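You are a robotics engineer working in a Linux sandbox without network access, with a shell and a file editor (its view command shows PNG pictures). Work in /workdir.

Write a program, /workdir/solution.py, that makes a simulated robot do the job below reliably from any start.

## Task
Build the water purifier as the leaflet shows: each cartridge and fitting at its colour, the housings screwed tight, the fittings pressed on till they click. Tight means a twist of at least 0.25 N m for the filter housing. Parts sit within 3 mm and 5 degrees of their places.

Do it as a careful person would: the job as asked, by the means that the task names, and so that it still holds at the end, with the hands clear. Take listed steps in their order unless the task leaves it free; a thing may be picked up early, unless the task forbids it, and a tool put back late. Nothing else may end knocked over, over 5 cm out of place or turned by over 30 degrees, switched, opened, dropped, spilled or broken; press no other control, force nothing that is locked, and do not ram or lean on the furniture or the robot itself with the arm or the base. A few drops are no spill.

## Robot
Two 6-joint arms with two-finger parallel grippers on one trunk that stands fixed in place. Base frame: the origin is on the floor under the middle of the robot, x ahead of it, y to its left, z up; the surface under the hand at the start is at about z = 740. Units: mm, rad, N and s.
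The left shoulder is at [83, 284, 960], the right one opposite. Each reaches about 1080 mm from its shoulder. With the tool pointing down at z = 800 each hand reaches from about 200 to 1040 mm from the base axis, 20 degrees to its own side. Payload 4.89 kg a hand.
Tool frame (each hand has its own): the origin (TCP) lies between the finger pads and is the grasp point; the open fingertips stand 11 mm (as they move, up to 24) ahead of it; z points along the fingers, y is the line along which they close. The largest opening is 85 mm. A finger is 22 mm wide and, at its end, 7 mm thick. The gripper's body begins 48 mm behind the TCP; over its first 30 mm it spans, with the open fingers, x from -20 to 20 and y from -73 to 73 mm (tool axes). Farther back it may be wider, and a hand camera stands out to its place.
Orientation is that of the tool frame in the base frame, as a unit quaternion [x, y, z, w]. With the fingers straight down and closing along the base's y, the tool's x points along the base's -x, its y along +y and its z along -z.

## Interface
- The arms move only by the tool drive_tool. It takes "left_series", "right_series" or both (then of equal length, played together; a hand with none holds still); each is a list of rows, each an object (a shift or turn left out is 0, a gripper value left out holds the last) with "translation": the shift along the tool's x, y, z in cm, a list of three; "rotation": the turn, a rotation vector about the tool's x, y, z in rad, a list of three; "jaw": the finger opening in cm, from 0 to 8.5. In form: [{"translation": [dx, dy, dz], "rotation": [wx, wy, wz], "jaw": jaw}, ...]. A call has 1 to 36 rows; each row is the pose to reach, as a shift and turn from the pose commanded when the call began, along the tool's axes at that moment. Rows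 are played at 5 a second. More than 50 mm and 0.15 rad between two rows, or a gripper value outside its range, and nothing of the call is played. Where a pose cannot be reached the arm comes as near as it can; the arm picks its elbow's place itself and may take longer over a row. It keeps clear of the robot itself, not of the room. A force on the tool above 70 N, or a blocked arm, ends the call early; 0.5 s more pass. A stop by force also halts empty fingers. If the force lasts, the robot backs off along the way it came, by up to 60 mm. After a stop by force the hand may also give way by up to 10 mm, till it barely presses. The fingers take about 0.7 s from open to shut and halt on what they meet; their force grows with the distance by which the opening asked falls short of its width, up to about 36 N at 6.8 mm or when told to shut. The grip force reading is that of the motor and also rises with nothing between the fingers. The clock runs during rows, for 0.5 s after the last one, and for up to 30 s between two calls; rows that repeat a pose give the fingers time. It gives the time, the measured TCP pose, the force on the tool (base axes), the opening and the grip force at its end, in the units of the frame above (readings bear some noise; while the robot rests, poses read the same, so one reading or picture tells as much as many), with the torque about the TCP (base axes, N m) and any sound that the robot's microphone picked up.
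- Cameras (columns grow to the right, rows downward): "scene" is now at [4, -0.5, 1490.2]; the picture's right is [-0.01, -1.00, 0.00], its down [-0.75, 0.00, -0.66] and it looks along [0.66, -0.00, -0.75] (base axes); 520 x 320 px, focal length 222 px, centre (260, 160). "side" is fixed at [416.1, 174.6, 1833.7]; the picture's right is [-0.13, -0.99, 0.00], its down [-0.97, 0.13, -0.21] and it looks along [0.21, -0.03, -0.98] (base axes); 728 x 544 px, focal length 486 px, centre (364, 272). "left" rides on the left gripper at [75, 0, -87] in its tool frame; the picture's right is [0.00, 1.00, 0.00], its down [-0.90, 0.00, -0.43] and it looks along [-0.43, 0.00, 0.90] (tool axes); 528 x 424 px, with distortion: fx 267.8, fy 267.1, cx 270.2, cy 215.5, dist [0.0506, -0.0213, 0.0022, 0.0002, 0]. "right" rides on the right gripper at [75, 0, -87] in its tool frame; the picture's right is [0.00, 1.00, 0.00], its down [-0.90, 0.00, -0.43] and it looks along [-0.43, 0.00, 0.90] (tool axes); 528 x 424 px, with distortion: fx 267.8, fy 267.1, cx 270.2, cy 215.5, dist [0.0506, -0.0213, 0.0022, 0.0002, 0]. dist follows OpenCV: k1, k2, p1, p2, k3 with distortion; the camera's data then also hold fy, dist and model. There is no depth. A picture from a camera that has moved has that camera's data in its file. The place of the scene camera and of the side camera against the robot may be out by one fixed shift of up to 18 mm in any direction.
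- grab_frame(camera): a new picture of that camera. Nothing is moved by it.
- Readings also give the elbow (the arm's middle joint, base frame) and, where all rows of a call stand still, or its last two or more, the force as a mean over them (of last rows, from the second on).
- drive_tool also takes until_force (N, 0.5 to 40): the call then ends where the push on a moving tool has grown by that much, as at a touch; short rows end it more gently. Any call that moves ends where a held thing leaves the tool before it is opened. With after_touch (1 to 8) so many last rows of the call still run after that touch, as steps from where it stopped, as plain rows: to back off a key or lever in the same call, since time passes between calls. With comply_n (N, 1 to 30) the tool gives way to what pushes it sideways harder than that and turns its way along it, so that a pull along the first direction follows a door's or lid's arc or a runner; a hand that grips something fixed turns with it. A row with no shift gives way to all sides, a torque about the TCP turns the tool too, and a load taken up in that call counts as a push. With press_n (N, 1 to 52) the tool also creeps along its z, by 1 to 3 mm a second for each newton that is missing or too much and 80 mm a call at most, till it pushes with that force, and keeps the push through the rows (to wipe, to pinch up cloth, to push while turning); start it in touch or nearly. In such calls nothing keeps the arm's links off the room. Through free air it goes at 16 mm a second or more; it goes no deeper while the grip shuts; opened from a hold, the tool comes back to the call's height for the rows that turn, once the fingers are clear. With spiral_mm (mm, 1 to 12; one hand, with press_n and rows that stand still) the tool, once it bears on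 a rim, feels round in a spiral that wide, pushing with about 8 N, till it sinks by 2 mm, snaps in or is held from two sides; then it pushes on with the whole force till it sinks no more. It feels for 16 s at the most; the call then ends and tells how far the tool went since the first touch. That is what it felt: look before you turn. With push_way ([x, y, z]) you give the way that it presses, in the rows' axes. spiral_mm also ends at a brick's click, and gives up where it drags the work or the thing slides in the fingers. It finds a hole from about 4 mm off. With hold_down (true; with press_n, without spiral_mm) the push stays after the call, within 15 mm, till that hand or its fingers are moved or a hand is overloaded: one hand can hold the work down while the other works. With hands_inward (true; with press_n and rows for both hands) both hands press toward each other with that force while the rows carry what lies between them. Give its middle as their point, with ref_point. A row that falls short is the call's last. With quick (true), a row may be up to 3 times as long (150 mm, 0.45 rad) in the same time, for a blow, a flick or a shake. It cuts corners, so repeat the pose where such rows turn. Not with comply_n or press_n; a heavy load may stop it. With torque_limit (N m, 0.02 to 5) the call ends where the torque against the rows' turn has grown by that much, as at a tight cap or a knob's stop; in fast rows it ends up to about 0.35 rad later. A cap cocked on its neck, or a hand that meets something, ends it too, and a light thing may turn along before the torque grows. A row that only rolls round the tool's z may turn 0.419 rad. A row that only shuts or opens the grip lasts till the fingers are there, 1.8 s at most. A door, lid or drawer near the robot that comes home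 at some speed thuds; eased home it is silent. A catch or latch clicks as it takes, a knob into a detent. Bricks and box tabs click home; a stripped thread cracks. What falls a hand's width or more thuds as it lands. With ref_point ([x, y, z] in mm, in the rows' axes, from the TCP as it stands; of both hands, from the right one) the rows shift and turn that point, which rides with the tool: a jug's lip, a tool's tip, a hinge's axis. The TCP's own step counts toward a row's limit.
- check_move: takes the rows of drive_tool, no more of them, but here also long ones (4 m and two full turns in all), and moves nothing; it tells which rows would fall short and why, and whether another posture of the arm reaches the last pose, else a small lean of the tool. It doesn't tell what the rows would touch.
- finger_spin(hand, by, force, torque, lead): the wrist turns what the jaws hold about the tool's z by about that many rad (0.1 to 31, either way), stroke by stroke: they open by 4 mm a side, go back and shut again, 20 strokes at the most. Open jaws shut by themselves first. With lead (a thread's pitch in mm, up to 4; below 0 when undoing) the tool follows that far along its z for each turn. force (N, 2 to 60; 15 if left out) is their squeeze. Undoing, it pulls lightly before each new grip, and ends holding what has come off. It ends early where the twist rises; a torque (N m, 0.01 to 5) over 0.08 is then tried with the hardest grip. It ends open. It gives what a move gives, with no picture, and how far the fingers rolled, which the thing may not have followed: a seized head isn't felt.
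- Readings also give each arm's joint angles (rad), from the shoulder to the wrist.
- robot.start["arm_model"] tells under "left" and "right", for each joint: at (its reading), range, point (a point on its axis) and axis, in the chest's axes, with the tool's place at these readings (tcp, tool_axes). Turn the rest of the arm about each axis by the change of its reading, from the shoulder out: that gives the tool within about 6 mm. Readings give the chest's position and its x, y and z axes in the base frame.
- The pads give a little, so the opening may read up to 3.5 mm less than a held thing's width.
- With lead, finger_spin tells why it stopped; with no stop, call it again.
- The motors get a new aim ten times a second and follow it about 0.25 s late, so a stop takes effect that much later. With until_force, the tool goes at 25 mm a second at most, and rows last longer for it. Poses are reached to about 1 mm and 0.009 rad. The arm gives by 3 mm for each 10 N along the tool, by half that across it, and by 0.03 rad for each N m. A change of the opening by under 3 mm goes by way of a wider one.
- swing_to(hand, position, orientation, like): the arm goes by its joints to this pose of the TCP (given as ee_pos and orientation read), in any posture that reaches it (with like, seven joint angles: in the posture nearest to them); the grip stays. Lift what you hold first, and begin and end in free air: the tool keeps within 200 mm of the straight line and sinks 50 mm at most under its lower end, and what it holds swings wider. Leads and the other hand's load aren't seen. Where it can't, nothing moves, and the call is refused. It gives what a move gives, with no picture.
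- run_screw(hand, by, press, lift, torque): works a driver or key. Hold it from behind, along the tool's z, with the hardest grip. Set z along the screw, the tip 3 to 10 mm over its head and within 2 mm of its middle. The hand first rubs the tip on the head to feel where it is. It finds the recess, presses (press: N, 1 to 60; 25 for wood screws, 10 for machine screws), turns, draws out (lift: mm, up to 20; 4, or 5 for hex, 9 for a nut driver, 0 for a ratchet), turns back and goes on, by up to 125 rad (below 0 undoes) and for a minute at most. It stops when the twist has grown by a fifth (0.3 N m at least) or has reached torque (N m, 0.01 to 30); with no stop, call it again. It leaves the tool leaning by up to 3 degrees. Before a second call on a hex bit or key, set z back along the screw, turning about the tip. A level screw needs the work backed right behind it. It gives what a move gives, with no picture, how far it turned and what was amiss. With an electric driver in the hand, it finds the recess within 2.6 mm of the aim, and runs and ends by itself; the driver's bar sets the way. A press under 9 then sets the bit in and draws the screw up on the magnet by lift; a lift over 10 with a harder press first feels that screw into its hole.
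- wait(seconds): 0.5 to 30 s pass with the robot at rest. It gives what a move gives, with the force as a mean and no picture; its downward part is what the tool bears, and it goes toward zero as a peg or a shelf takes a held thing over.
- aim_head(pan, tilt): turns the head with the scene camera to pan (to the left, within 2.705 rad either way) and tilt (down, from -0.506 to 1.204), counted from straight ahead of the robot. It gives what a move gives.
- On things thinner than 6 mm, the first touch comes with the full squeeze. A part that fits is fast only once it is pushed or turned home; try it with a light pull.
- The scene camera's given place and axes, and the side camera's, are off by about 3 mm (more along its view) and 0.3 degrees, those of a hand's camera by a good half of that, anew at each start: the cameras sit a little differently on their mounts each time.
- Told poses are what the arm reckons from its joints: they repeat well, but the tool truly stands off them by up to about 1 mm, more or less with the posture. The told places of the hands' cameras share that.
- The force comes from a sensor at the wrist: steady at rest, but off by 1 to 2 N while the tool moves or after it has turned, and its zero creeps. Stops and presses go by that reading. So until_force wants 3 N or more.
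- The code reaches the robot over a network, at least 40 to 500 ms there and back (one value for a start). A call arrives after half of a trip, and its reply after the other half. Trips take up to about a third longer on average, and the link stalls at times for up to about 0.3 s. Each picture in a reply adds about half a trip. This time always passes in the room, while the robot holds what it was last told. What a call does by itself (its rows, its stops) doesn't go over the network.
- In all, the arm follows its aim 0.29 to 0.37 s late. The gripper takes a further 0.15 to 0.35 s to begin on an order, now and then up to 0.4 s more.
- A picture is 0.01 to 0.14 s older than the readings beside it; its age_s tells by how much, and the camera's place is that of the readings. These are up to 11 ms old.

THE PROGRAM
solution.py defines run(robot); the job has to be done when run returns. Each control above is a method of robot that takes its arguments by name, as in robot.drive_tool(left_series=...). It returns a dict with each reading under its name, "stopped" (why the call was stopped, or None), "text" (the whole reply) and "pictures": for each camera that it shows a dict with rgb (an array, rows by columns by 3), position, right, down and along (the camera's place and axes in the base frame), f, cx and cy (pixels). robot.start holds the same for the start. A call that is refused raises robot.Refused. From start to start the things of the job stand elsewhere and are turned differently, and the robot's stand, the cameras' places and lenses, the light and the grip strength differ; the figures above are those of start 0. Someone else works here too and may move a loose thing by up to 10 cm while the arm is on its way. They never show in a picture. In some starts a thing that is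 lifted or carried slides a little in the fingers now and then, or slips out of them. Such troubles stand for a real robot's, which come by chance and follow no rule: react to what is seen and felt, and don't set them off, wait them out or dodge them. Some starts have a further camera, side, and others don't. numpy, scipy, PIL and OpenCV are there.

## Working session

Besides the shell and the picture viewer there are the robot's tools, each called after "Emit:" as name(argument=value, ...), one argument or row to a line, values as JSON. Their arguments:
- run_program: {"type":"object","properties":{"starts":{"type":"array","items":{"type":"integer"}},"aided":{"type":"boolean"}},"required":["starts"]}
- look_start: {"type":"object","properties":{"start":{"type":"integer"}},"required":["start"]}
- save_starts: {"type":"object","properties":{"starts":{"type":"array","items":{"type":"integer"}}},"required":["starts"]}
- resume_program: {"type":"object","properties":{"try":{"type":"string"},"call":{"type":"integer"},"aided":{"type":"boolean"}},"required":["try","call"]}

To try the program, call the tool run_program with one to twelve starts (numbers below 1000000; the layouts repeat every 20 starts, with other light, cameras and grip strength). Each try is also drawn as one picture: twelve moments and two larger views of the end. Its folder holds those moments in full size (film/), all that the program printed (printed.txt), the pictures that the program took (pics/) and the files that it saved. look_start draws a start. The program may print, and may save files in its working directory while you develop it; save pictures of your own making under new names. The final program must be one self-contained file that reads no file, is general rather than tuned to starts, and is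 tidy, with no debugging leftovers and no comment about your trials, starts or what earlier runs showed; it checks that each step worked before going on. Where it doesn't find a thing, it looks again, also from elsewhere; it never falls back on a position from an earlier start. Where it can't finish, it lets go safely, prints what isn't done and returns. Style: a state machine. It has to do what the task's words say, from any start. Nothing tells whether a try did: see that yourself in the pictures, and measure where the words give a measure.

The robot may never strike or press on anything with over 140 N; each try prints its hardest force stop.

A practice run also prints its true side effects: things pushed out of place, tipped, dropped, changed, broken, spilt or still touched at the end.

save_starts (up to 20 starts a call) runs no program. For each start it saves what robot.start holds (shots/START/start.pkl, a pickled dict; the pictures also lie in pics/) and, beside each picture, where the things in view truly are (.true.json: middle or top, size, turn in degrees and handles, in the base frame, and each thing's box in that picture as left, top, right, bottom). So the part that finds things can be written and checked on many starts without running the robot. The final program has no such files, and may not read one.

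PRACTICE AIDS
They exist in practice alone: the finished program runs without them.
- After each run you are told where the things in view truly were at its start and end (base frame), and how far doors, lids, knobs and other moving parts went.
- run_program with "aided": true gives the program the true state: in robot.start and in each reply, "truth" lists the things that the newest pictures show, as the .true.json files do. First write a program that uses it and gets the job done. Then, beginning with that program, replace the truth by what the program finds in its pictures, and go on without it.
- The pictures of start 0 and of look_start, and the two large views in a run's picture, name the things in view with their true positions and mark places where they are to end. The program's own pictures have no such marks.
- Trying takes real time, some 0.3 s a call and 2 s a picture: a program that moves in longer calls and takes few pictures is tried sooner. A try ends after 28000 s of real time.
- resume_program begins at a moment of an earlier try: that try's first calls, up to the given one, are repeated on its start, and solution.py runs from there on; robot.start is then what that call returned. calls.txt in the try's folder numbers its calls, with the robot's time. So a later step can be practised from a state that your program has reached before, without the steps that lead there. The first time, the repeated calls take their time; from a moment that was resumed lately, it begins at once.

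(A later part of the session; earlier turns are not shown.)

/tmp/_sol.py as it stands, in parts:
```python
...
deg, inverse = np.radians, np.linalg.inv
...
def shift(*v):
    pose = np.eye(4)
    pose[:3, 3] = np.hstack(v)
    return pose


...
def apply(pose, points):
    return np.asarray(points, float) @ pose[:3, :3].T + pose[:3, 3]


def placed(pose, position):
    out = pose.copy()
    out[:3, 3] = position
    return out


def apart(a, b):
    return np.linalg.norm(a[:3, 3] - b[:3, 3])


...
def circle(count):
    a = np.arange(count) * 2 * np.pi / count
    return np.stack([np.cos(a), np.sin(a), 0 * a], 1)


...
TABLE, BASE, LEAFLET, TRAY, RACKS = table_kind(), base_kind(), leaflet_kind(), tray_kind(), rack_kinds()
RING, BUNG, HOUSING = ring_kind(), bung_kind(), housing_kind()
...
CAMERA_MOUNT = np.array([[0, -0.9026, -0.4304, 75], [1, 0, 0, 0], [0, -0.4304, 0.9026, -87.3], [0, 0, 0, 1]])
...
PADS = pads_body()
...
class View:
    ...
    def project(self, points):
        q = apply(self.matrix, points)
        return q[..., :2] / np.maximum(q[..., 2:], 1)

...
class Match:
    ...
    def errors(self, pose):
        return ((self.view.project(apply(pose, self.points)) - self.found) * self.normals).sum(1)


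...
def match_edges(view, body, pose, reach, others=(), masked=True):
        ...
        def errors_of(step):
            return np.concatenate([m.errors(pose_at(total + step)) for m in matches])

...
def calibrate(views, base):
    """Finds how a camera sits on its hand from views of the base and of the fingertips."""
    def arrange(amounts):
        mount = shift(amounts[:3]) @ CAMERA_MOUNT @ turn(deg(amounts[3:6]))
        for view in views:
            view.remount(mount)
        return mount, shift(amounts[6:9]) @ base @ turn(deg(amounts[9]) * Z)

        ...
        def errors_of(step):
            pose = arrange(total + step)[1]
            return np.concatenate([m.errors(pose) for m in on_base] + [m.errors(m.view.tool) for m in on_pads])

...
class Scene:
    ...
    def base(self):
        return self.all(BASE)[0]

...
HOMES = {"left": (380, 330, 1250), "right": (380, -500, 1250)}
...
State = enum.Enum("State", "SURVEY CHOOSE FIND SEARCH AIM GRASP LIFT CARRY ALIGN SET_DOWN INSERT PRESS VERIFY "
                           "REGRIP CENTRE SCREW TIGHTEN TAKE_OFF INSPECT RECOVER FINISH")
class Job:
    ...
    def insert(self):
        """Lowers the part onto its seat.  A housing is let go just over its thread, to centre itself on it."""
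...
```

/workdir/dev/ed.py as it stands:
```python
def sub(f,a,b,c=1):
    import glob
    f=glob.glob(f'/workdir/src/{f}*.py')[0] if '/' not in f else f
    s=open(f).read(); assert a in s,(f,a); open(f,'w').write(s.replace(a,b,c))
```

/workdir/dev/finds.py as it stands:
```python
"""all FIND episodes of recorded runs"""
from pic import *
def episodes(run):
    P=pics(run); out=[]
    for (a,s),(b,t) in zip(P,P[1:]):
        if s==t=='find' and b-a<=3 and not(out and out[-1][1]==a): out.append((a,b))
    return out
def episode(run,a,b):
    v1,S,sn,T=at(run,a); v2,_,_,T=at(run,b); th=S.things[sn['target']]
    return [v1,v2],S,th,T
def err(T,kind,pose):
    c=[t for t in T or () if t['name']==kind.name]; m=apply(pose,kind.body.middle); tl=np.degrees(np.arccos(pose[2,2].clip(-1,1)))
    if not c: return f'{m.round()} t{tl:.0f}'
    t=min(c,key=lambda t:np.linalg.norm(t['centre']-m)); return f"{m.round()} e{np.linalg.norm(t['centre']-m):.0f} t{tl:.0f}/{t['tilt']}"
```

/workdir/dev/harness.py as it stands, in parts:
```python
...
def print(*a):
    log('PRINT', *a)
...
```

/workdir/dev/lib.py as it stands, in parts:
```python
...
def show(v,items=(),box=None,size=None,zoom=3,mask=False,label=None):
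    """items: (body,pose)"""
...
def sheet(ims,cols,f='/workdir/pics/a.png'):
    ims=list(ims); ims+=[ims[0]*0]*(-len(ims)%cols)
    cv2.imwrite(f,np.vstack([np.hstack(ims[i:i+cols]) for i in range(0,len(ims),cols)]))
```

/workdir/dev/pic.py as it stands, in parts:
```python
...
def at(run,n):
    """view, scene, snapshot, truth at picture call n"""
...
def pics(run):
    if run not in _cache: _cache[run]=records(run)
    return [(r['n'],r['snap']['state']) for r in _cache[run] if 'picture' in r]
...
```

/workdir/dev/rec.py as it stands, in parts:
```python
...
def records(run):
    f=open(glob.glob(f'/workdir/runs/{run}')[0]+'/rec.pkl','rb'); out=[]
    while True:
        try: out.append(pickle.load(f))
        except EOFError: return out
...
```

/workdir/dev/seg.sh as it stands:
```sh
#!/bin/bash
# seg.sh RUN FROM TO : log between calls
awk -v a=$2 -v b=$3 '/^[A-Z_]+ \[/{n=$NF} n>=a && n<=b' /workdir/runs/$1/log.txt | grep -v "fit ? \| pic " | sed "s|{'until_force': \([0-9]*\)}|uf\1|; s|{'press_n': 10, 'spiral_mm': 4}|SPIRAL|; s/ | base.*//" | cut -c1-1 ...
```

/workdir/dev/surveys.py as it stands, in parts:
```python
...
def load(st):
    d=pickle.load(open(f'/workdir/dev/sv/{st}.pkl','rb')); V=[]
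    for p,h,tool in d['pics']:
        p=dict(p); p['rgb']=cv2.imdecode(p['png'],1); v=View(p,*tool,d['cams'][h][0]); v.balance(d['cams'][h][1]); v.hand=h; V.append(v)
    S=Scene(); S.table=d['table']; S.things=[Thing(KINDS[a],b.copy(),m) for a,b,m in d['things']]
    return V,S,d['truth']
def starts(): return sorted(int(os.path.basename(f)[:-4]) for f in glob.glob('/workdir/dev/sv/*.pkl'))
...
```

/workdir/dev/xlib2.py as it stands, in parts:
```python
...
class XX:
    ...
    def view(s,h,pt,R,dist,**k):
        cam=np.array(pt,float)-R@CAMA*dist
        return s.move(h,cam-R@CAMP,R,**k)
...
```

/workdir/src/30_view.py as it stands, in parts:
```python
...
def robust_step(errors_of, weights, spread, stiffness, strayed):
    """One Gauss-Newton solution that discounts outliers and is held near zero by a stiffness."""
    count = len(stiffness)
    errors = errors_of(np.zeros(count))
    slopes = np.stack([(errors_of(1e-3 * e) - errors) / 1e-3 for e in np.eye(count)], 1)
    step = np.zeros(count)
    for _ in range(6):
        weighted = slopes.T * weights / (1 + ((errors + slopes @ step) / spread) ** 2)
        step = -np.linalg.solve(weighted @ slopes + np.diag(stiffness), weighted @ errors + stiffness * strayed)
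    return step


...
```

View /workdir/pics/a.png

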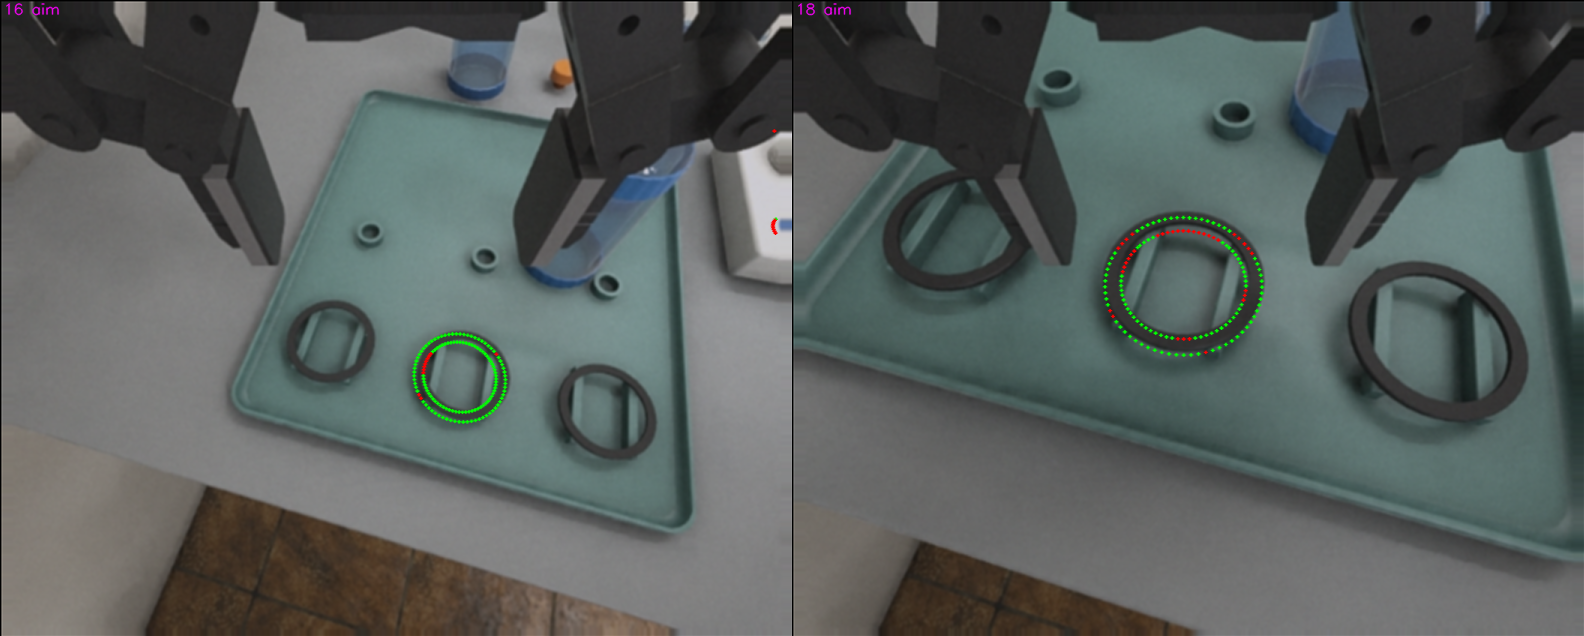

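```bash
cd /workdir/dev; cat surveys.py rec.py; ls sv | head -3; export OMP_NUM_THREADS=1; cat > /tmp/t.py <<'EOF'
import sys; sys.path.insert(0,'/workdir/dev')
from pic import *
run='021_start79'
V=[at(run,n)[0] for n,s in pics(run)[:8]]
S=at(run,16)[1]
ims=[]
for v in V:
    if v.hand!='left': continue
    im=show(v,[],zoom=1.5)
    for b,p,mk in [(BASE.body,S.base.pose,True),(PADS,v.tool,False)]+[(t.kind.body,t.pose,True) for t in S.things if t.kind in (TRAY,RING)]:
        m=match_edges(v,b,p,3,masked=mk)
        for u,w in zip(v.project(apply(p,m.points)),m.weights*(abs(m.errors(p))<.7)):
            cv2.circle(im,(int((528-u[0])*12),int((424-u[1])*12)),8,(0,255,0) if w>.5 else (0,0,255),-1,cv2.LINE_AA,3)
    ims.append(im)
sheet(ims,2)
R=records(run); p=R[1]['picture']; print({k:p[k] for k in p if k!='png'}); T=V[0].tool
print(apply(inverse(T),p['position']), np.array([p['right'],p['down'],p['along']])@T[:3,:3])
EOF
python /tmp/t.py
```

```text
"""collects the survey pictures of all runs into dev/sv/START.pkl"""
from pic import *
import pic
os.makedirs('/workdir/dev/sv',exist_ok=True)
def load(st):
    d=pickle.load(open(f'/workdir/dev/sv/{st}.pkl','rb')); V=[]
    for p,h,tool in d['pics']:
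        p=dict(p); p['rgb']=cv2.imdecode(p['png'],1); v=View(p,*tool,d['cams'][h][0]); v.balance(d['cams'][h][1]); v.hand=h; V.append(v)
    S=Scene(); S.table=d['table']; S.things=[Thing(KINDS[a],b.copy(),m) for a,b,m in d['things']]
    return V,S,d['truth']
def starts(): return sorted(int(os.path.basename(f)[:-4]) for f in glob.glob('/workdir/dev/sv/*.pkl'))
if __name__=='__main__':
    for p in sorted(glob.glob('/workdir/runs/*/rec.pkl')):
        run=p.split('/')[-2]; st=run.split('start')[1]; f=f'/workdir/dev/sv/{st}.pkl'
        if os.path.exists(f) or run<'017': continue
        R=records(run); P=[r for r in R if 'picture' in r]; sv=[r for r in P if r['snap']['state']=='survey']
        if not sv: continue
        sn=pickle.load(open(min(glob.glob(f'/workdir/runs/{run}/snap*.pkl'),key=lambda f:int(f.split('snap')[1][:-4])),'rb'))
        pickle.dump(dict(pics=[(r['picture'],r['args']['camera'],r['snap']['tools'][r['args']['camera']]) for r in sv[-8:]],cams=sn['cams'],table=sn['table'],things=sn['things'],truth=max((r['reply'].get('truth') or [] for r in R[:12]),key=len)),open(f,'wb'))
    print(starts())
import pickle,glob,sys,numpy as np
def records(run):
    f=open(glob.glob(f'/workdir/runs/{run}')[0]+'/rec.pkl','rb'); out=[]
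    while True:
        try: out.append(pickle.load(f))
        except EOFError: return out
def changes(run,upto=9999):
    """things that moved while no hand was near"""
    prev=None
    for r in records(run):
        o=r['reply']; T=o.get('truth')
        if r['n']>upto: break
        if r['name']=='grab_frame' or not T or not prev or len(T)!=len(prev): prev=T; continue
        for a,b in zip(prev,T):
            d=np.linalg.norm(np.subtract(a['centre'],b['centre']))
            near=min(np.linalg.norm(np.subtract(o[h+'_ee_pos'],b['centre'])) for h in ('left','right'))
            if d>4 and near>60: print(r['n'],o['t'],a['name'],a['centre'],'->',b['centre'],'tilt',a['tilt'],b['tilt'],'L',o['left_ee_pos'],'R',o['right_ee_pos'],[l for l in o['text'].split('\n') if 'heard' in l],o['stopped'])
        prev=T
if __name__=='__main__':
    for a in sys.argv[1:]: print(a); changes(a)
21.pkl
22.pkl
26.pkl
{'position': array([ 373.8,  380.1, 1186.8]), 'right': array([ 0.,  1., -0.]), 'down': array([ 0.9 , -0.  ,  0.43]), 'along': array([ 0.43, -0.  , -0.9 ]), 'f': 267.8, 'cx': 270.2, 'cy': 215.5, 'fy': 267.1, 'dist': array([ 0.05, -0.02,  0.  ,  0.  ,  0.  ]), 'model': 'radial', 'age_s': 0.033}
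[ 75.75   0.07 -87.3 ] [[-0.    1.   -0.  ]
 [-0.9  -0.   -0.43]
 [-0.43  0.    0.9 ]]
```

View /workdir/pics/a.png

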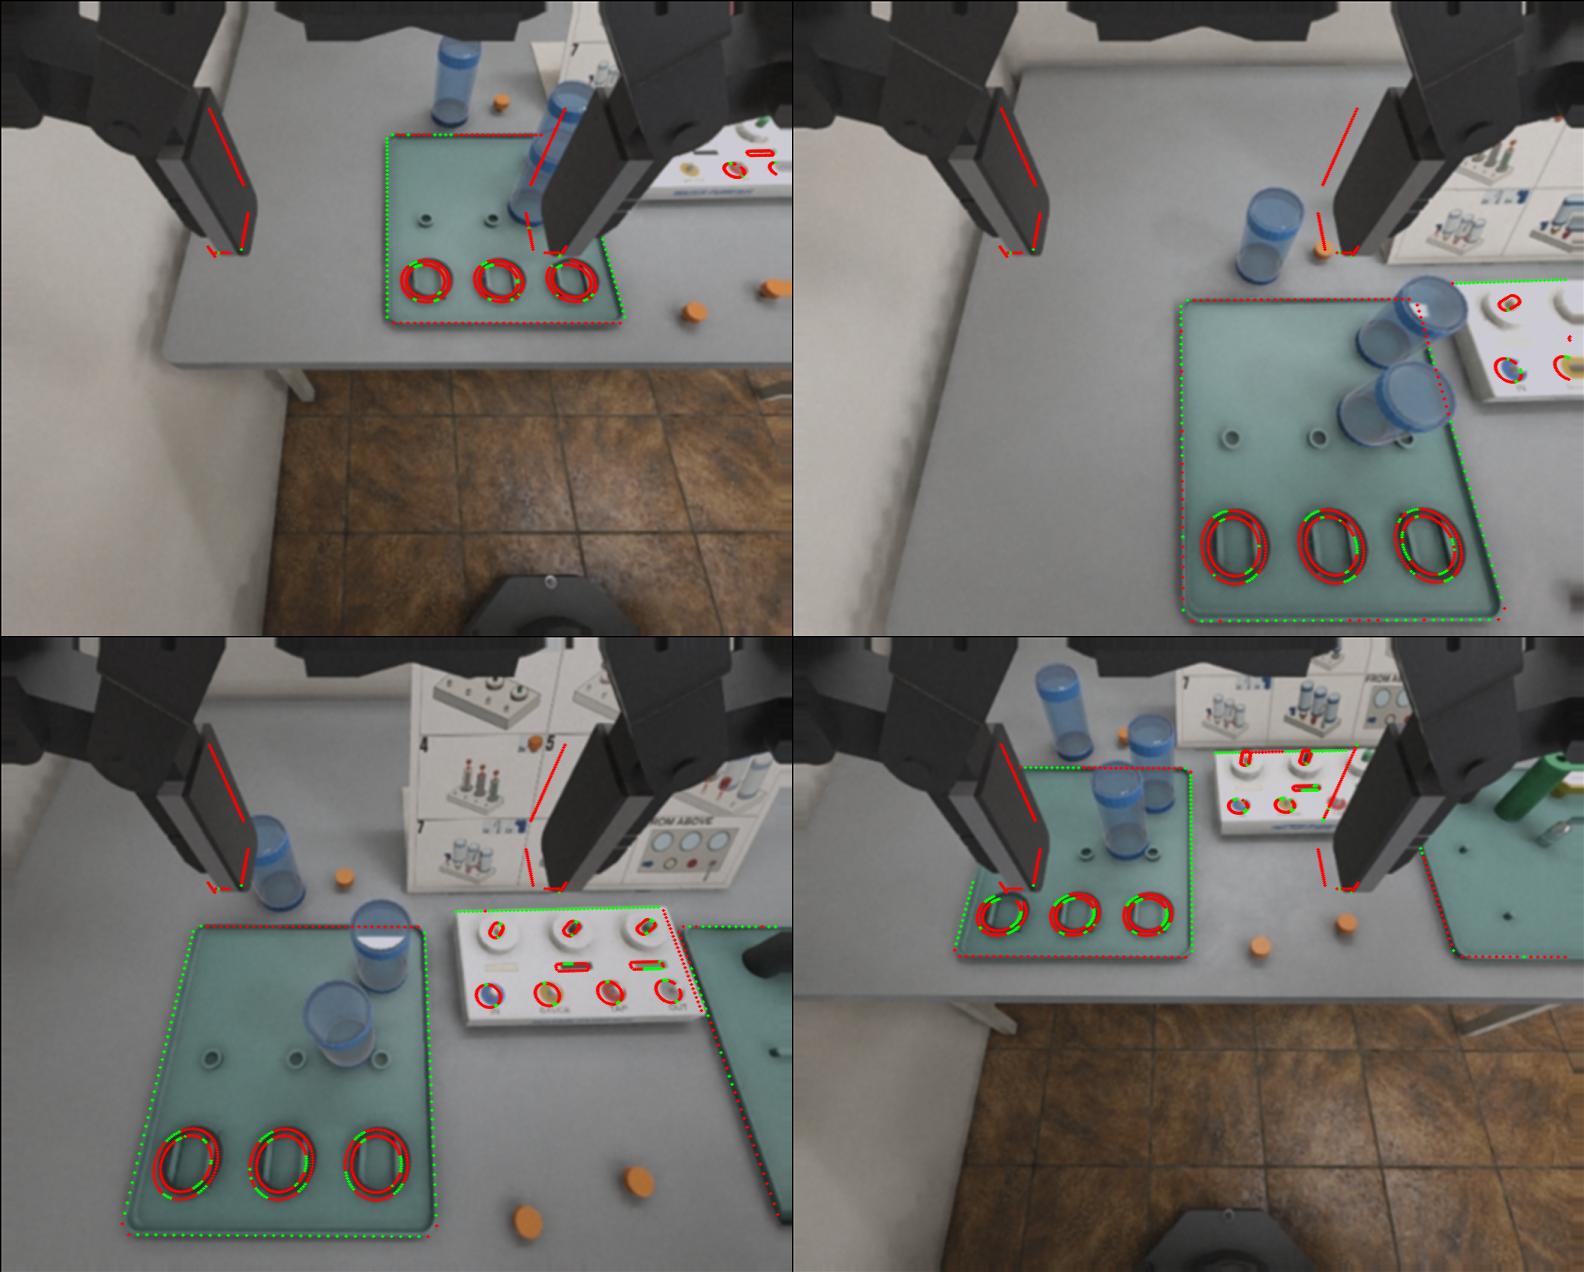

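```bash
cd /workdir; cat > /tmp/e.py <<'EOF'
import sys; sys.path.insert(0,'/workdir/dev')
from ed import sub
sub('30','''    """Finds how a camera sits on its hand from views of the base and of the fingertips."""
''','''    """Finds how a camera sits on its hand from views of the base and of the fingertips.
    Gives that pose and the share of edges that are found with it."""
''')
sub('30','''    total = np.zeros(10)
    stiffness''','''    def pads_found(amounts):
        arrange(amounts)
        return sum(match_edges(view, PADS, view.tool, 4, masked=False).weights.mean() for view in views)

    total = max((np.r_[x, y, [0] * 8] for x, y in itertools.product(np.linspace(-9, 9, 9), repeat=2)), key=pads_found)
    stiffness''')
sub('30','''    return *arrange(total), float(np.mean(weights * np.exp(-0.5 * errors_of(0) ** 2)))''','''    return arrange(total)[0], float(np.mean(weights * np.exp(-0.5 * errors_of(0) ** 2)))''')
EOF
python /tmp/e.py; cd dev; export OMP_NUM_THREADS=1; python surveys.py; cat > cal_eval.py <<'EOF'
from surveys import *
import lib
NOM=CAMERA_MOUNT.copy()
def one(st):
    V,S,T=load(st); rng=np.random.default_rng(st); o=[]
    for h in HOMES:
        own=[v for v in V if v.hand==h]; lib.CAMERA_MOUNT=NOM; t0=time.time()
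        m,q=calibrate(own,S.base.pose); dt=time.time()-t0; dev=[]
        for k in range(4):
            lib.CAMERA_MOUNT=placed(NOM,m[:3,3]+rng.uniform(-7,7,3))
            m2,q2=calibrate(own,shift(*rng.uniform(-5,5,2),0)@S.base.pose); dev.append(apart(m,m2))
        o.append(f'{m[:3,3]-NOM[:3,3]} q{q:.2f} dev{np.round(dev,1)}')
    print(st,f'{dt:.1f}s',*o,flush=True)
if __name__=='__main__':
    from multiprocessing import Pool
    np.set_printoptions(precision=1)
    cv2.setNumThreads(1); Pool(2).map(one,[int(a) for a in sys.argv[1:]] or starts(),1)
EOF
python cal_eval.py
```

```text
[21, 22, 26, 27, 28, 31, 33, 34, 38, 39, 43, 44, 45, 47, 49, 50, 51, 52, 55, 56, 57, 60, 61, 62, 63, 64, 65, 66, 68, 69, 70, 71, 72, 73, 74, 75, 76, 79]
22 0.8s [1.2 2.1 0. ] q0.90 dev[0.  0.  0.1 0. ] [ 0.5 -0.1 -2.9] q0.91 dev[0. 0. 0. 0.]
21 0.8s [-0.3 -0.7 -0.1] q0.91 dev[0. 0. 0. 0.] [ 1.4 -0.5 -4.9] q0.83 dev[0.  0.  0.  0.1]
26 0.6s [-0.9  1.6 -1.2] q0.90 dev[0.  0.1 0.  0. ] [-0.6 -0.2 -0.2] q0.89 dev[0.  0.1 0.  5.9]
27 0.6s [ 1.3 -0.9 -1.5] q0.88 dev[0.  0.1 0.1 0.1] [ 1.6  2.1 -3.2] q0.86 dev[0.1 0.  0.  0.1]
28 0.7s [ 2.4  1.2 -3.5] q0.94 dev[0.1 0.1 0.1 0. ] [ 0.2 -0.  -1.2] q0.88 dev[0. 0. 0. 0.]
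31 0.6s [-1.2 -1.2  0.5] q0.92 dev[0.1 0.  0.  0. ] [ 0.6 -1.3  0.5] q0.88 dev[0.1 0.  0.1 0.1]
33 0.6s [ 1.1  0.2 -1.6] q0.87 dev[0.  0.1 0.1 0.1] [-0.9  0.8  2.5] q0.89 dev[0.  0.  0.  0.1]
34 0.8s [ 0.2  0.9 -1.1] q0.88 dev[0.2 0.1 0.1 0.1] [ 2.  -0.2 -3.2] q0.90 dev[0.1 0.1 0.  0.1]
38 0.8s [-0.4 -0.8  0.3] q0.90 dev[0.  0.1 0.  0. ] [-0.7 -0.2  3.3] q0.92 dev[0.  0.  0.  0.1]
39 0.9s [ 0.6  0.2 -1.9] q0.90 dev[0. 0. 0. 0.] [-0.9  0.3 -0. ] q0.90 dev[0. 0. 0. 0.]
43 0.7s [ 0.   0.9 -2.3] q0.88 dev[0.  0.1 0.  0. ] [-1.   2.  -1.5] q0.89 dev[0.  0.  6.3 0. ]
44 0.6s [-0.4 -0.4 -0.7] q0.92 dev[0.1 0.  0.1 0. ] [ 1.7  0.6 -3.9] q0.93 dev[0.1 0.1 0.1 0.1]
45 0.8s [-1.5 -2.  -0.3] q0.91 dev[0. 0. 0. 0.] [ 2.4  2.  -1.2] q0.91 dev[0.  0.1 0.1 0. ]
47 0.6s [-1.8  1.2 -0.2] q0.90 dev[0. 0. 0. 0.] [0.5 2.3 0. ] q0.90 dev[0.  0.1 0.  0. ]
49 0.6s [2.3 1.  0.1] q0.92 dev[0. 0. 0. 0.] [ 0.5  0.1 -2.1] q0.89 dev[0.1 0.1 0.1 0.1]
50 0.6s [ 2.6  1.  -2.1] q0.90 dev[0.  0.1 0.1 0.1] [-3.3  2.5  2.7] q0.89 dev[0. 0. 0. 0.]
51 0.7s [-1.8  1.3 -0.5] q0.93 dev[0. 0. 0. 0.] [ 3.2  0.6 -0.3] q0.91 dev[0.1 0.1 0.  0. ]
52 0.6s [ 0.3  1.6 -1.2] q0.90 dev[0.  0.  0.  0.1] [ 0.8 -0.   0.8] q0.88 dev[0. 0. 0. 0.]
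55 0.7s [ 0.3  0.3 -1.5] q0.91 dev[0.1 0.2 0.2 0.1] [ 0.6 -0.2 -1. ] q0.93 dev[6.8 0.1 0.1 0.1]
56 0.7s [0.1 1.7 0.2] q0.91 dev[0.1 0.1 0.  0. ] [ 0.5  1.2 -2.1] q0.90 dev[0.1 0.1 0.1 0. ]
57 0.6s [ 2.   1.1 -1.6] q0.88 dev[0.1 0.  0.  0.1] [ 0.5 -0.6 -2.4] q0.91 dev[0. 0. 0. 0.]
60 0.6s [-0.4  1.  -0.2] q0.91 dev[0. 0. 0. 0.] [ 2.   2.  -4.1] q0.89 dev[0.1 0.1 0.1 0. ]
61 0.7s [ 0.1 -0.7 -0.2] q0.91 dev[0.  0.1 0.  0. ] [ 0.5 -1.7 -2.2] q0.90 dev[0.1 0.  0.  0.1]
62 0.7s [0.1 0.5 1. ] q0.91 dev[0.  0.1 0.1 0. ] [-0.4  0.6 -1.6] q0.91 dev[0. 0. 0. 0.]
63 0.6s [-0.6  2.   1. ] q0.88 dev[0.1 0.1 0.  0.1] [-1.7 -0.5 -1.3] q0.88 dev[6.3 0.  0.  0. ]
64 0.7s [-1.4 -1.  -1.6] q0.93 dev[0.  0.1 0.  0. ] [-3.6 -0.6  3. ] q0.92 dev[0.1 0.2 0.1 0.1]
65 0.7s [-0.1  0.3  0.1] q0.93 dev[0.1 6.4 0.1 0. ] [-0.3  1.6  1. ] q0.89 dev[0.  6.4 0.  0.1]
66 0.6s [-1.8  0.   1.5] q0.89 dev[6.9 0.1 0.  0. ] [-1.3  0.2  3.6] q0.91 dev[0. 0. 0. 0.]
68 0.6s [ 3.2  0.1 -2.3] q0.94 dev[0.1 0.1 0.  0. ] [ 0.7 -0.2 -1.5] q0.88 dev[0.  0.1 0.  0. ]
69 0.5s [ 2.2  0.4 -1.2] q0.88 dev[0. 0. 0. 0.] [-1.   1.8  2.4] q0.91 dev[0.  0.  0.1 0.1]
70 0.7s [ 1.1  1.6 -3. ] q0.92 dev[0.1 0.1 0.1 0.2] [0.2 0.8 1.6] q0.91 dev[0. 0. 0. 0.]
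71 0.5s [-1.9  1.3  0.8] q0.90 dev[0.  0.1 0.  0. ] [-1.2 -0.2 -3.4] q0.88 dev[0.1 0.  0.  0.1]
72 0.7s [-2.8 -0.7  0.9] q0.88 dev[0.1 0.  0.  0. ] [ 0.2 -1.2 -0.3] q0.88 dev[0. 0. 0. 0.]
73 0.7s [ 0.8 -0.1 -0.9] q0.88 dev[0.  0.2 0.1 0.2] [0.3 1.9 0.8] q0.89 dev[0. 0. 0. 0.]
74 0.5s [ 0.1  2.4 -1.4] q0.89 dev[0.1 0.1 0.1 0. ] [-1.6  0.2  0.8] q0.91 dev[0.1 0.  0.1 0.2]
75 0.6s [ 2.4 -0.8 -0.3] q0.94 dev[0.1 0.2 0.1 0.2] [1.3 0.6 1.5] q0.89 dev[0.1 0.1 0.  0.1]
76 0.5s [0.9 1.3 2. ] q0.91 dev[0.1 0.1 0.  0. ] [ 2.6  0.8 -3.2] q0.91 dev[0.1 0.1 0.1 0. ]
79 0.6s [-2.3  3.4  2.1] q0.90 dev[0.1 0.  0.1 0.1] [-0.3  1.  -2.5] q0.89 dev[0.  0.1 0.1 0. ]
```

```bash
cd /workdir; cat > /tmp/e.py <<'EOF'
import sys; sys.path.insert(0,'/workdir/dev')
from ed import sub
sub('30','''    total = max((np.r_[x, y, [0] * 8] for x, y in itertools.product(np.linspace(-9, 9, 9), repeat=2)), key=pads_found)
''','''    total = max((np.r_[offset, [0] * 7] for offset in np.mgrid[-8:9:2, -8:9:2, -5:6:5].reshape(3, -1).T), key=pads_found)
''')
sub('30','''sum(match_edges(view, PADS, view.tool, 4, masked=False).weights.mean() for view in views)''','''sum(match_edges(view, PADS, view.tool, 3, masked=False).weights.mean() for view in views)''')
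sub('/workdir/dev/cal_eval.py','dev.append(apart(m,m2))','dev.append(apart(m,m2) if apart(m,m2)<1 else -100*q2)')
sub('/workdir/dev/cal_eval.py','range(4)','range(6)')
EOF
python /tmp/e.py; cd dev; export OMP_NUM_THREADS=1; python cal_eval.py | grep -e '-[0-9][0-9]\.\|^79'
```

```text
50 1.1s [ 2.6  1.  -2.1] q0.90 dev[0.  0.1 0.1 0.1 0.  0.1] [-3.3  2.5  2.7] q0.89 dev[  0.    0.  -79.4   0.    0.    0. ]
79 1.7s [-2.3  3.4  2.1] q0.90 dev[0.1 0.  0.1 0.1 0.  0.1] [-0.3  1.  -2.5] q0.89 dev[0.1 0.  0.  0.  0.  0. ]
```

```bash
cd /workdir; cat > /tmp/e.py <<'EOF'
import sys; sys.path.insert(0,'/workdir/dev')
from ed import sub
sub('70','''            hand.mount = calibrate(own, scene.base.pose)[0]
''','''            hand.mount, quality = calibrate(own, scene.base.pose)
            if quality < 0.65:
                return State.SURVEY
''')
EOF
python /tmp/e.py; bash dev/seg.sh 021_start70 20 80 | cut -c1-150 | head -90; python dev/pic.py 021_start70 27 37 44 46 2>&1 | tail -1; grep ' pic ' runs/021_start70/log.txt | head -30 | tr '\n' ' '
```

```text
LIFT [sealing ring] call 21
  22 t53 r 4  p[536.3 222.4 805.9] r-0.80 F[ 0.2  0.2 -0.5] Tz-0.02 w58.8 g44  
    => ERR[ 0.3  0.5 -2.1] tilt 0/7
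CARRY [sealing ring] call 22
  24 t58 r 10 jaw69  p[ 722.8 -146.1  837.1] r-0.87 F[ 0.6  0.4 -0.9] Tz-0.04 w0.0 g34 STOP INJECTED slip 
PRINT carry: INJECTED slip
RECOVER [sealing ring] call 24
  25 t59 r wait {'seconds': 1} p[ 722.8 -146.1  837.1] r-0.87 F[ 0.9  0.3 -0.7] Tz-0.05 w0.0 g34  
    => ERR[ 16.7 -31.1  -7.1] tilt 0/14
FIND [sealing ring] call 25
  26 t62 r 9  p[ 767.1  -75.8 1020.4] r0.29 F[ 1.9  0.5 -2.3] Tz-0.11 w0.0 g34  
  28 t64 r 5  p[ 723.  -215.7 1020. ] r0.10 F[ 1.1  0.2 -2. ] Tz-0.1 w0.0 g34  
    => ERR[ 16.7 -31.1  -7.1] tilt 0/14
CHOOSE [sealing ring] call 29
INSPECT [sealing ring] call 29
  30 t68 r 5  p[ 677.2  -71.3 1019.8] r0.33 F[ 1.8  0.5 -1.5] Tz-0.1 w0.0 g34  
  32 t70 r 5  p[ 632.  -211.8 1020.4] r0.12 F[ 1.9  0.2 -2. ] Tz-0.12 w0.0 g34  
CHOOSE [sealing ring] call 33
    plan right sealing ring at [536.2 132.  754.5] cost 3.6 w59 lean 0/0 mount [ 721.5 -146.4  772. ] cpu 0.4
AIM [sealing ring] call 33
  34 t73 r 1 jaw71  p[ 631.9 -211.9 1020.5] r0.13 F[ 1.9  0.4 -1.8] Tz-0.11 w71.6 g0  
  35 t76 r 11  p[524.9 175.4 918.7] r0.47 F[ 1.5 -0.2 -1.2] Tz-0.09 w71.6 g0  
      fit sealing ring v1 w2 d[-0. -0.  0.] r[0. 0. 0.] q0.81
      fit sealing ring v1 w2 d[ 0. -0.  0.] r[0. 0. 0.] q0.81
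      fit sealing ring v1 w2 d[0. 0. 0.] r[0. 0. 0.] q0.81
  37 t78 r 4  p[537.1 132.1 798.1] r0.41 F[ 1.4  0.7 -0.7] Tz-0.09 w71.6 g0  
      fit sealing ring v2 w2 d[-0. -0.  0.] r[0. 0. 0.] q0.83
      fit sealing ring v2 w2 d[-0.  0.  0.] r[0. 0. 0.] q0.83
      fit sealing ring v2 w5 d[ 0.1  0.  -0.2] r[-0.  -0.1  0. ] q0.83
      fit sealing ring v1 w2 d[-0.1  0.   0. ] r[0. 0. 0.] q0.88
    => ERR[-0.1  0.3  0.5] tilt 0/0
GRASP [sealing ring] call 38
  39 t82 r 12 uf6 p[537.  132.1 769.9] r0.41 F[-0.1  0.1  0. ] Tz-0.01 w71.6 g0  
  40 t84 r 1 jaw0  p[536.9 132.1 770. ] r0.41 F[-0.2 -0.1 -0.3] Tz0.0 w58.4 g43  
    => ERR[-0.2  0.1 -1. ] tilt 0/1
LIFT [sealing ring] call 40
  41 t85 r 4  p[536.7 131.9 804.7] r0.41 F[ 0.  -0.5 -1.2] Tz-0.03 w58.4 g44  
    => ERR[ 0.6 -0.1 -1.3] tilt 0/1
CARRY [sealing ring] call 41
  42 t89 r 14  p[ 722.  -146.   838.1] r-0.08 F[-0.1 -0.4  0.1] Tz0.0 w58.4 g43  
    => ERR[ 0.   0.  -0.9] tilt 0/1
ALIGN [sealing ring] call 43
  44 t91 r 2  p[ 721.  -145.7  816. ] r-0.09 F[-0.3 -0.4 -0.3] Tz0.0 w58.4 g44  
      fit sealing ring v2 w1 d[0.4 0.1 0. ] r[0. 0. 0.] q0.75
      fit sealing ring v2 w1 d[-0. -0. -0.] r[0. 0. 0.] q0.75
      fit sealing ring v2 w3 d[-0.8 -0.2  1.2] r[ 0.  -0.1  0. ] q0.87
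    => ERR[ 0.5  0.4 -1. ] tilt 0/1
INSERT [sealing ring] call 45
  46 t94 r 14 uf6 p[ 720.3 -146.2  803.4] r-0.09 F[-0.5 -0.2  1.2] Tz0.0 w58.4 g43 STOP touch 
  47 t111 r 6 SPIRAL p[ 720.  -145.2  802.9] r-0.12 F[-0.2  6.1  7.9] Tz-0.1 w58.4 g44  the right: [-0.2, 1.2, -0.5]
PRINT insert: the sealing ring did not go home
RECOVER [sealing ring] call 47
  48 t113 r wait {'seconds': 1} p[ 720.  -145.2  802.9] r-0.12 F[0.1 6.2 7.6] Tz-0.11 w58.4 g42  
  49 t115 r 7 uf15 p[ 719.8 -147.3  812. ] r-0.12 F[-0.4 -0.2 -0.3] Tz-0.01 w58.4 g43  
    => ERR[ 1.1 -0.2 -1. ] tilt 0/1
CARRY [sealing ring] call 49
  50 t116 r 2  p[ 720.1 -146.1  836.8] r-0.09 F[-0.4 -0.3  0. ] Tz-0.03 w58.4 g43  
    => ERR[ 0.5 -0.  -1.2] tilt 0/1
ALIGN [sealing ring] call 51
  52 t118 r 2  p[ 721.3 -146.   815.8] r-0.09 F[-0.5 -0.2  0.7] Tz0.01 w58.4 g43  
      fit sealing ring v2 w1 d[0. 0. 0.] r[-0. -0. -0.] q0.74
      fit sealing ring v2 w1 d[-0. -0. -0.] r[-0. -0. -0.] q0.74
      fit sealing ring v2 w3 d[-0.8 -0.3  1.4] r[-0.   0.2  0. ] q0.85
    => ERR[ 0.7  0.2 -1.2] tilt 0/2
INSERT [sealing ring] call 53
  54 t121 r 14 uf6 p[ 720.7 -146.2  803. ] r-0.09 F[-0.1  0.2  0.2] Tz0.0 w58.4 g43 STOP touch 
  55 t138 r 6 SPIRAL p[ 720.6 -144.2  802.8] r-0.11 F[-5.3  1.2  7.5] Tz0.09 w58.0 g43  the right: [-0.2, 2.0, -0.4]
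PRINT insert: the sealing ring did not go home
RECOVER [sealing ring] call 55
  56 t140 r wait {'seconds': 1} p[ 720.7 -144.2  802.8] r-0.11 F[-5.5  0.9  8.2] Tz0.08 w58.0 g43  
  57 t142 r 7 uf15 p[ 721.4 -145.2  811.7] r-0.11 F[ 0.6  0.2 -0.1] Tz-0.03 w58.0 g43  
    => ERR[ 0.7 -0.1 -1.3] tilt 0/2
CARRY [sealing ring] call 57
  58 t145 r 13  p[535.3 132.2 820.4] r0.41 F[ 0.7 -0.5 -0.4] Tz0.0 w58.0 g43  
    => ERR[ 0.7  0.2 -1.6] tilt 0/1
ALIGN [sealing ring] call 59
  60 t147 r 2  p[536.7 132.2 795. ] r0.41 F[ 0.5 -0.4 -0.2] Tz0.0 w58.0 g43  
      fit sealing ring v2 w1 d[0.1 0.  0. ] r[-0.  0.  0.] q0.77
      fit sealing ring v2 w1 d[0. 0. 0.] r[-0.  0.  0.] q0.77
      fit sealing ring v2 w3 d[-1.  -0.3  1.6] r[-0.2  0.6  0. ] q0.86
    => ERR[ 1.1  0.4 -1. ] tilt 0/1
SET_DOWN [sealing ring] call 61
  62 t150 r 13 uf6 p[537.  131.9 770.2] r0.41 F[0.1 0.2 1.3] Tz0.02 w58.0 g43 STOP touch 
  63 t152 r 1 jaw71  p[537.  131.9 770.1] r0.41 F[0.1 0.5 0.6] Tz0.0 w70.8 g0  
  64 t153 r 3  p[536.7 132.  797.6] r0.41 F[ 0.   0.3 -0.1] Tz-0.02 w70.8 g0  
    => ERR[0.4 0.1 0.2] tilt 0/0
CHOOSE [sealing ring] call 64
    => ERR[0.4 0.1 0.2] tilt 0/0
INSPECT [sealing ring] call 64
  65 t155 r 9  p[ 676.1  -71.1 1020.2] r0.32 F[ 0.6  0.7 -0.6] Tz-0.03 w70.8 g0  
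KeyError: 'camera'
  2 pic left   3 pic right   5 pic left   6 pic right   8 pic left   9 pic right   11 pic left   12 pic right   17 pic right   19 pic right   27 pic right   29 pic right   31 pic right   33 pic right   36 pic right   38 pic right   43 pic right   45 pic right   51 pic right   53 pic right   59 pic right   61 pic right   66 pic right   68 pic right   72 pic left   74 pic left   79 pic left   81 pic left   87 pic left   89 pic left 
```

```bash
cd /workdir; python dev/pic.py 021_start70 27 29 31 45; cd dev; V=1 python find_eval.py 021_start70 | head -9
```

```text
      m1.24 q0.74 sc1.00 [539. 131. 754.] t0
      m1.12 q0.62 sc1.00 [539. 131. 755.] t0
      m1.05 q0.62 sc0.86 [539. 131. 755.] t0
      m0.95 q0.52 sc0.86 [541. 132. 746.] t0
021_start70 128 sealing ring CHOOSE [539. 131. 754.] e1 t0/0 q0.74 | l4 0/0    1+1s
      m1.27 q0.83 sc0.87 [ 707. -115.  780.] t14
      m1.25 q0.83 sc0.84 [ 707. -115.  780.] t14
      m1.20 q0.78 sc0.84 [ 707. -115.  774.] t0
      m1.10 q0.66 sc0.87 [ 706. -115.  786.] t0
```

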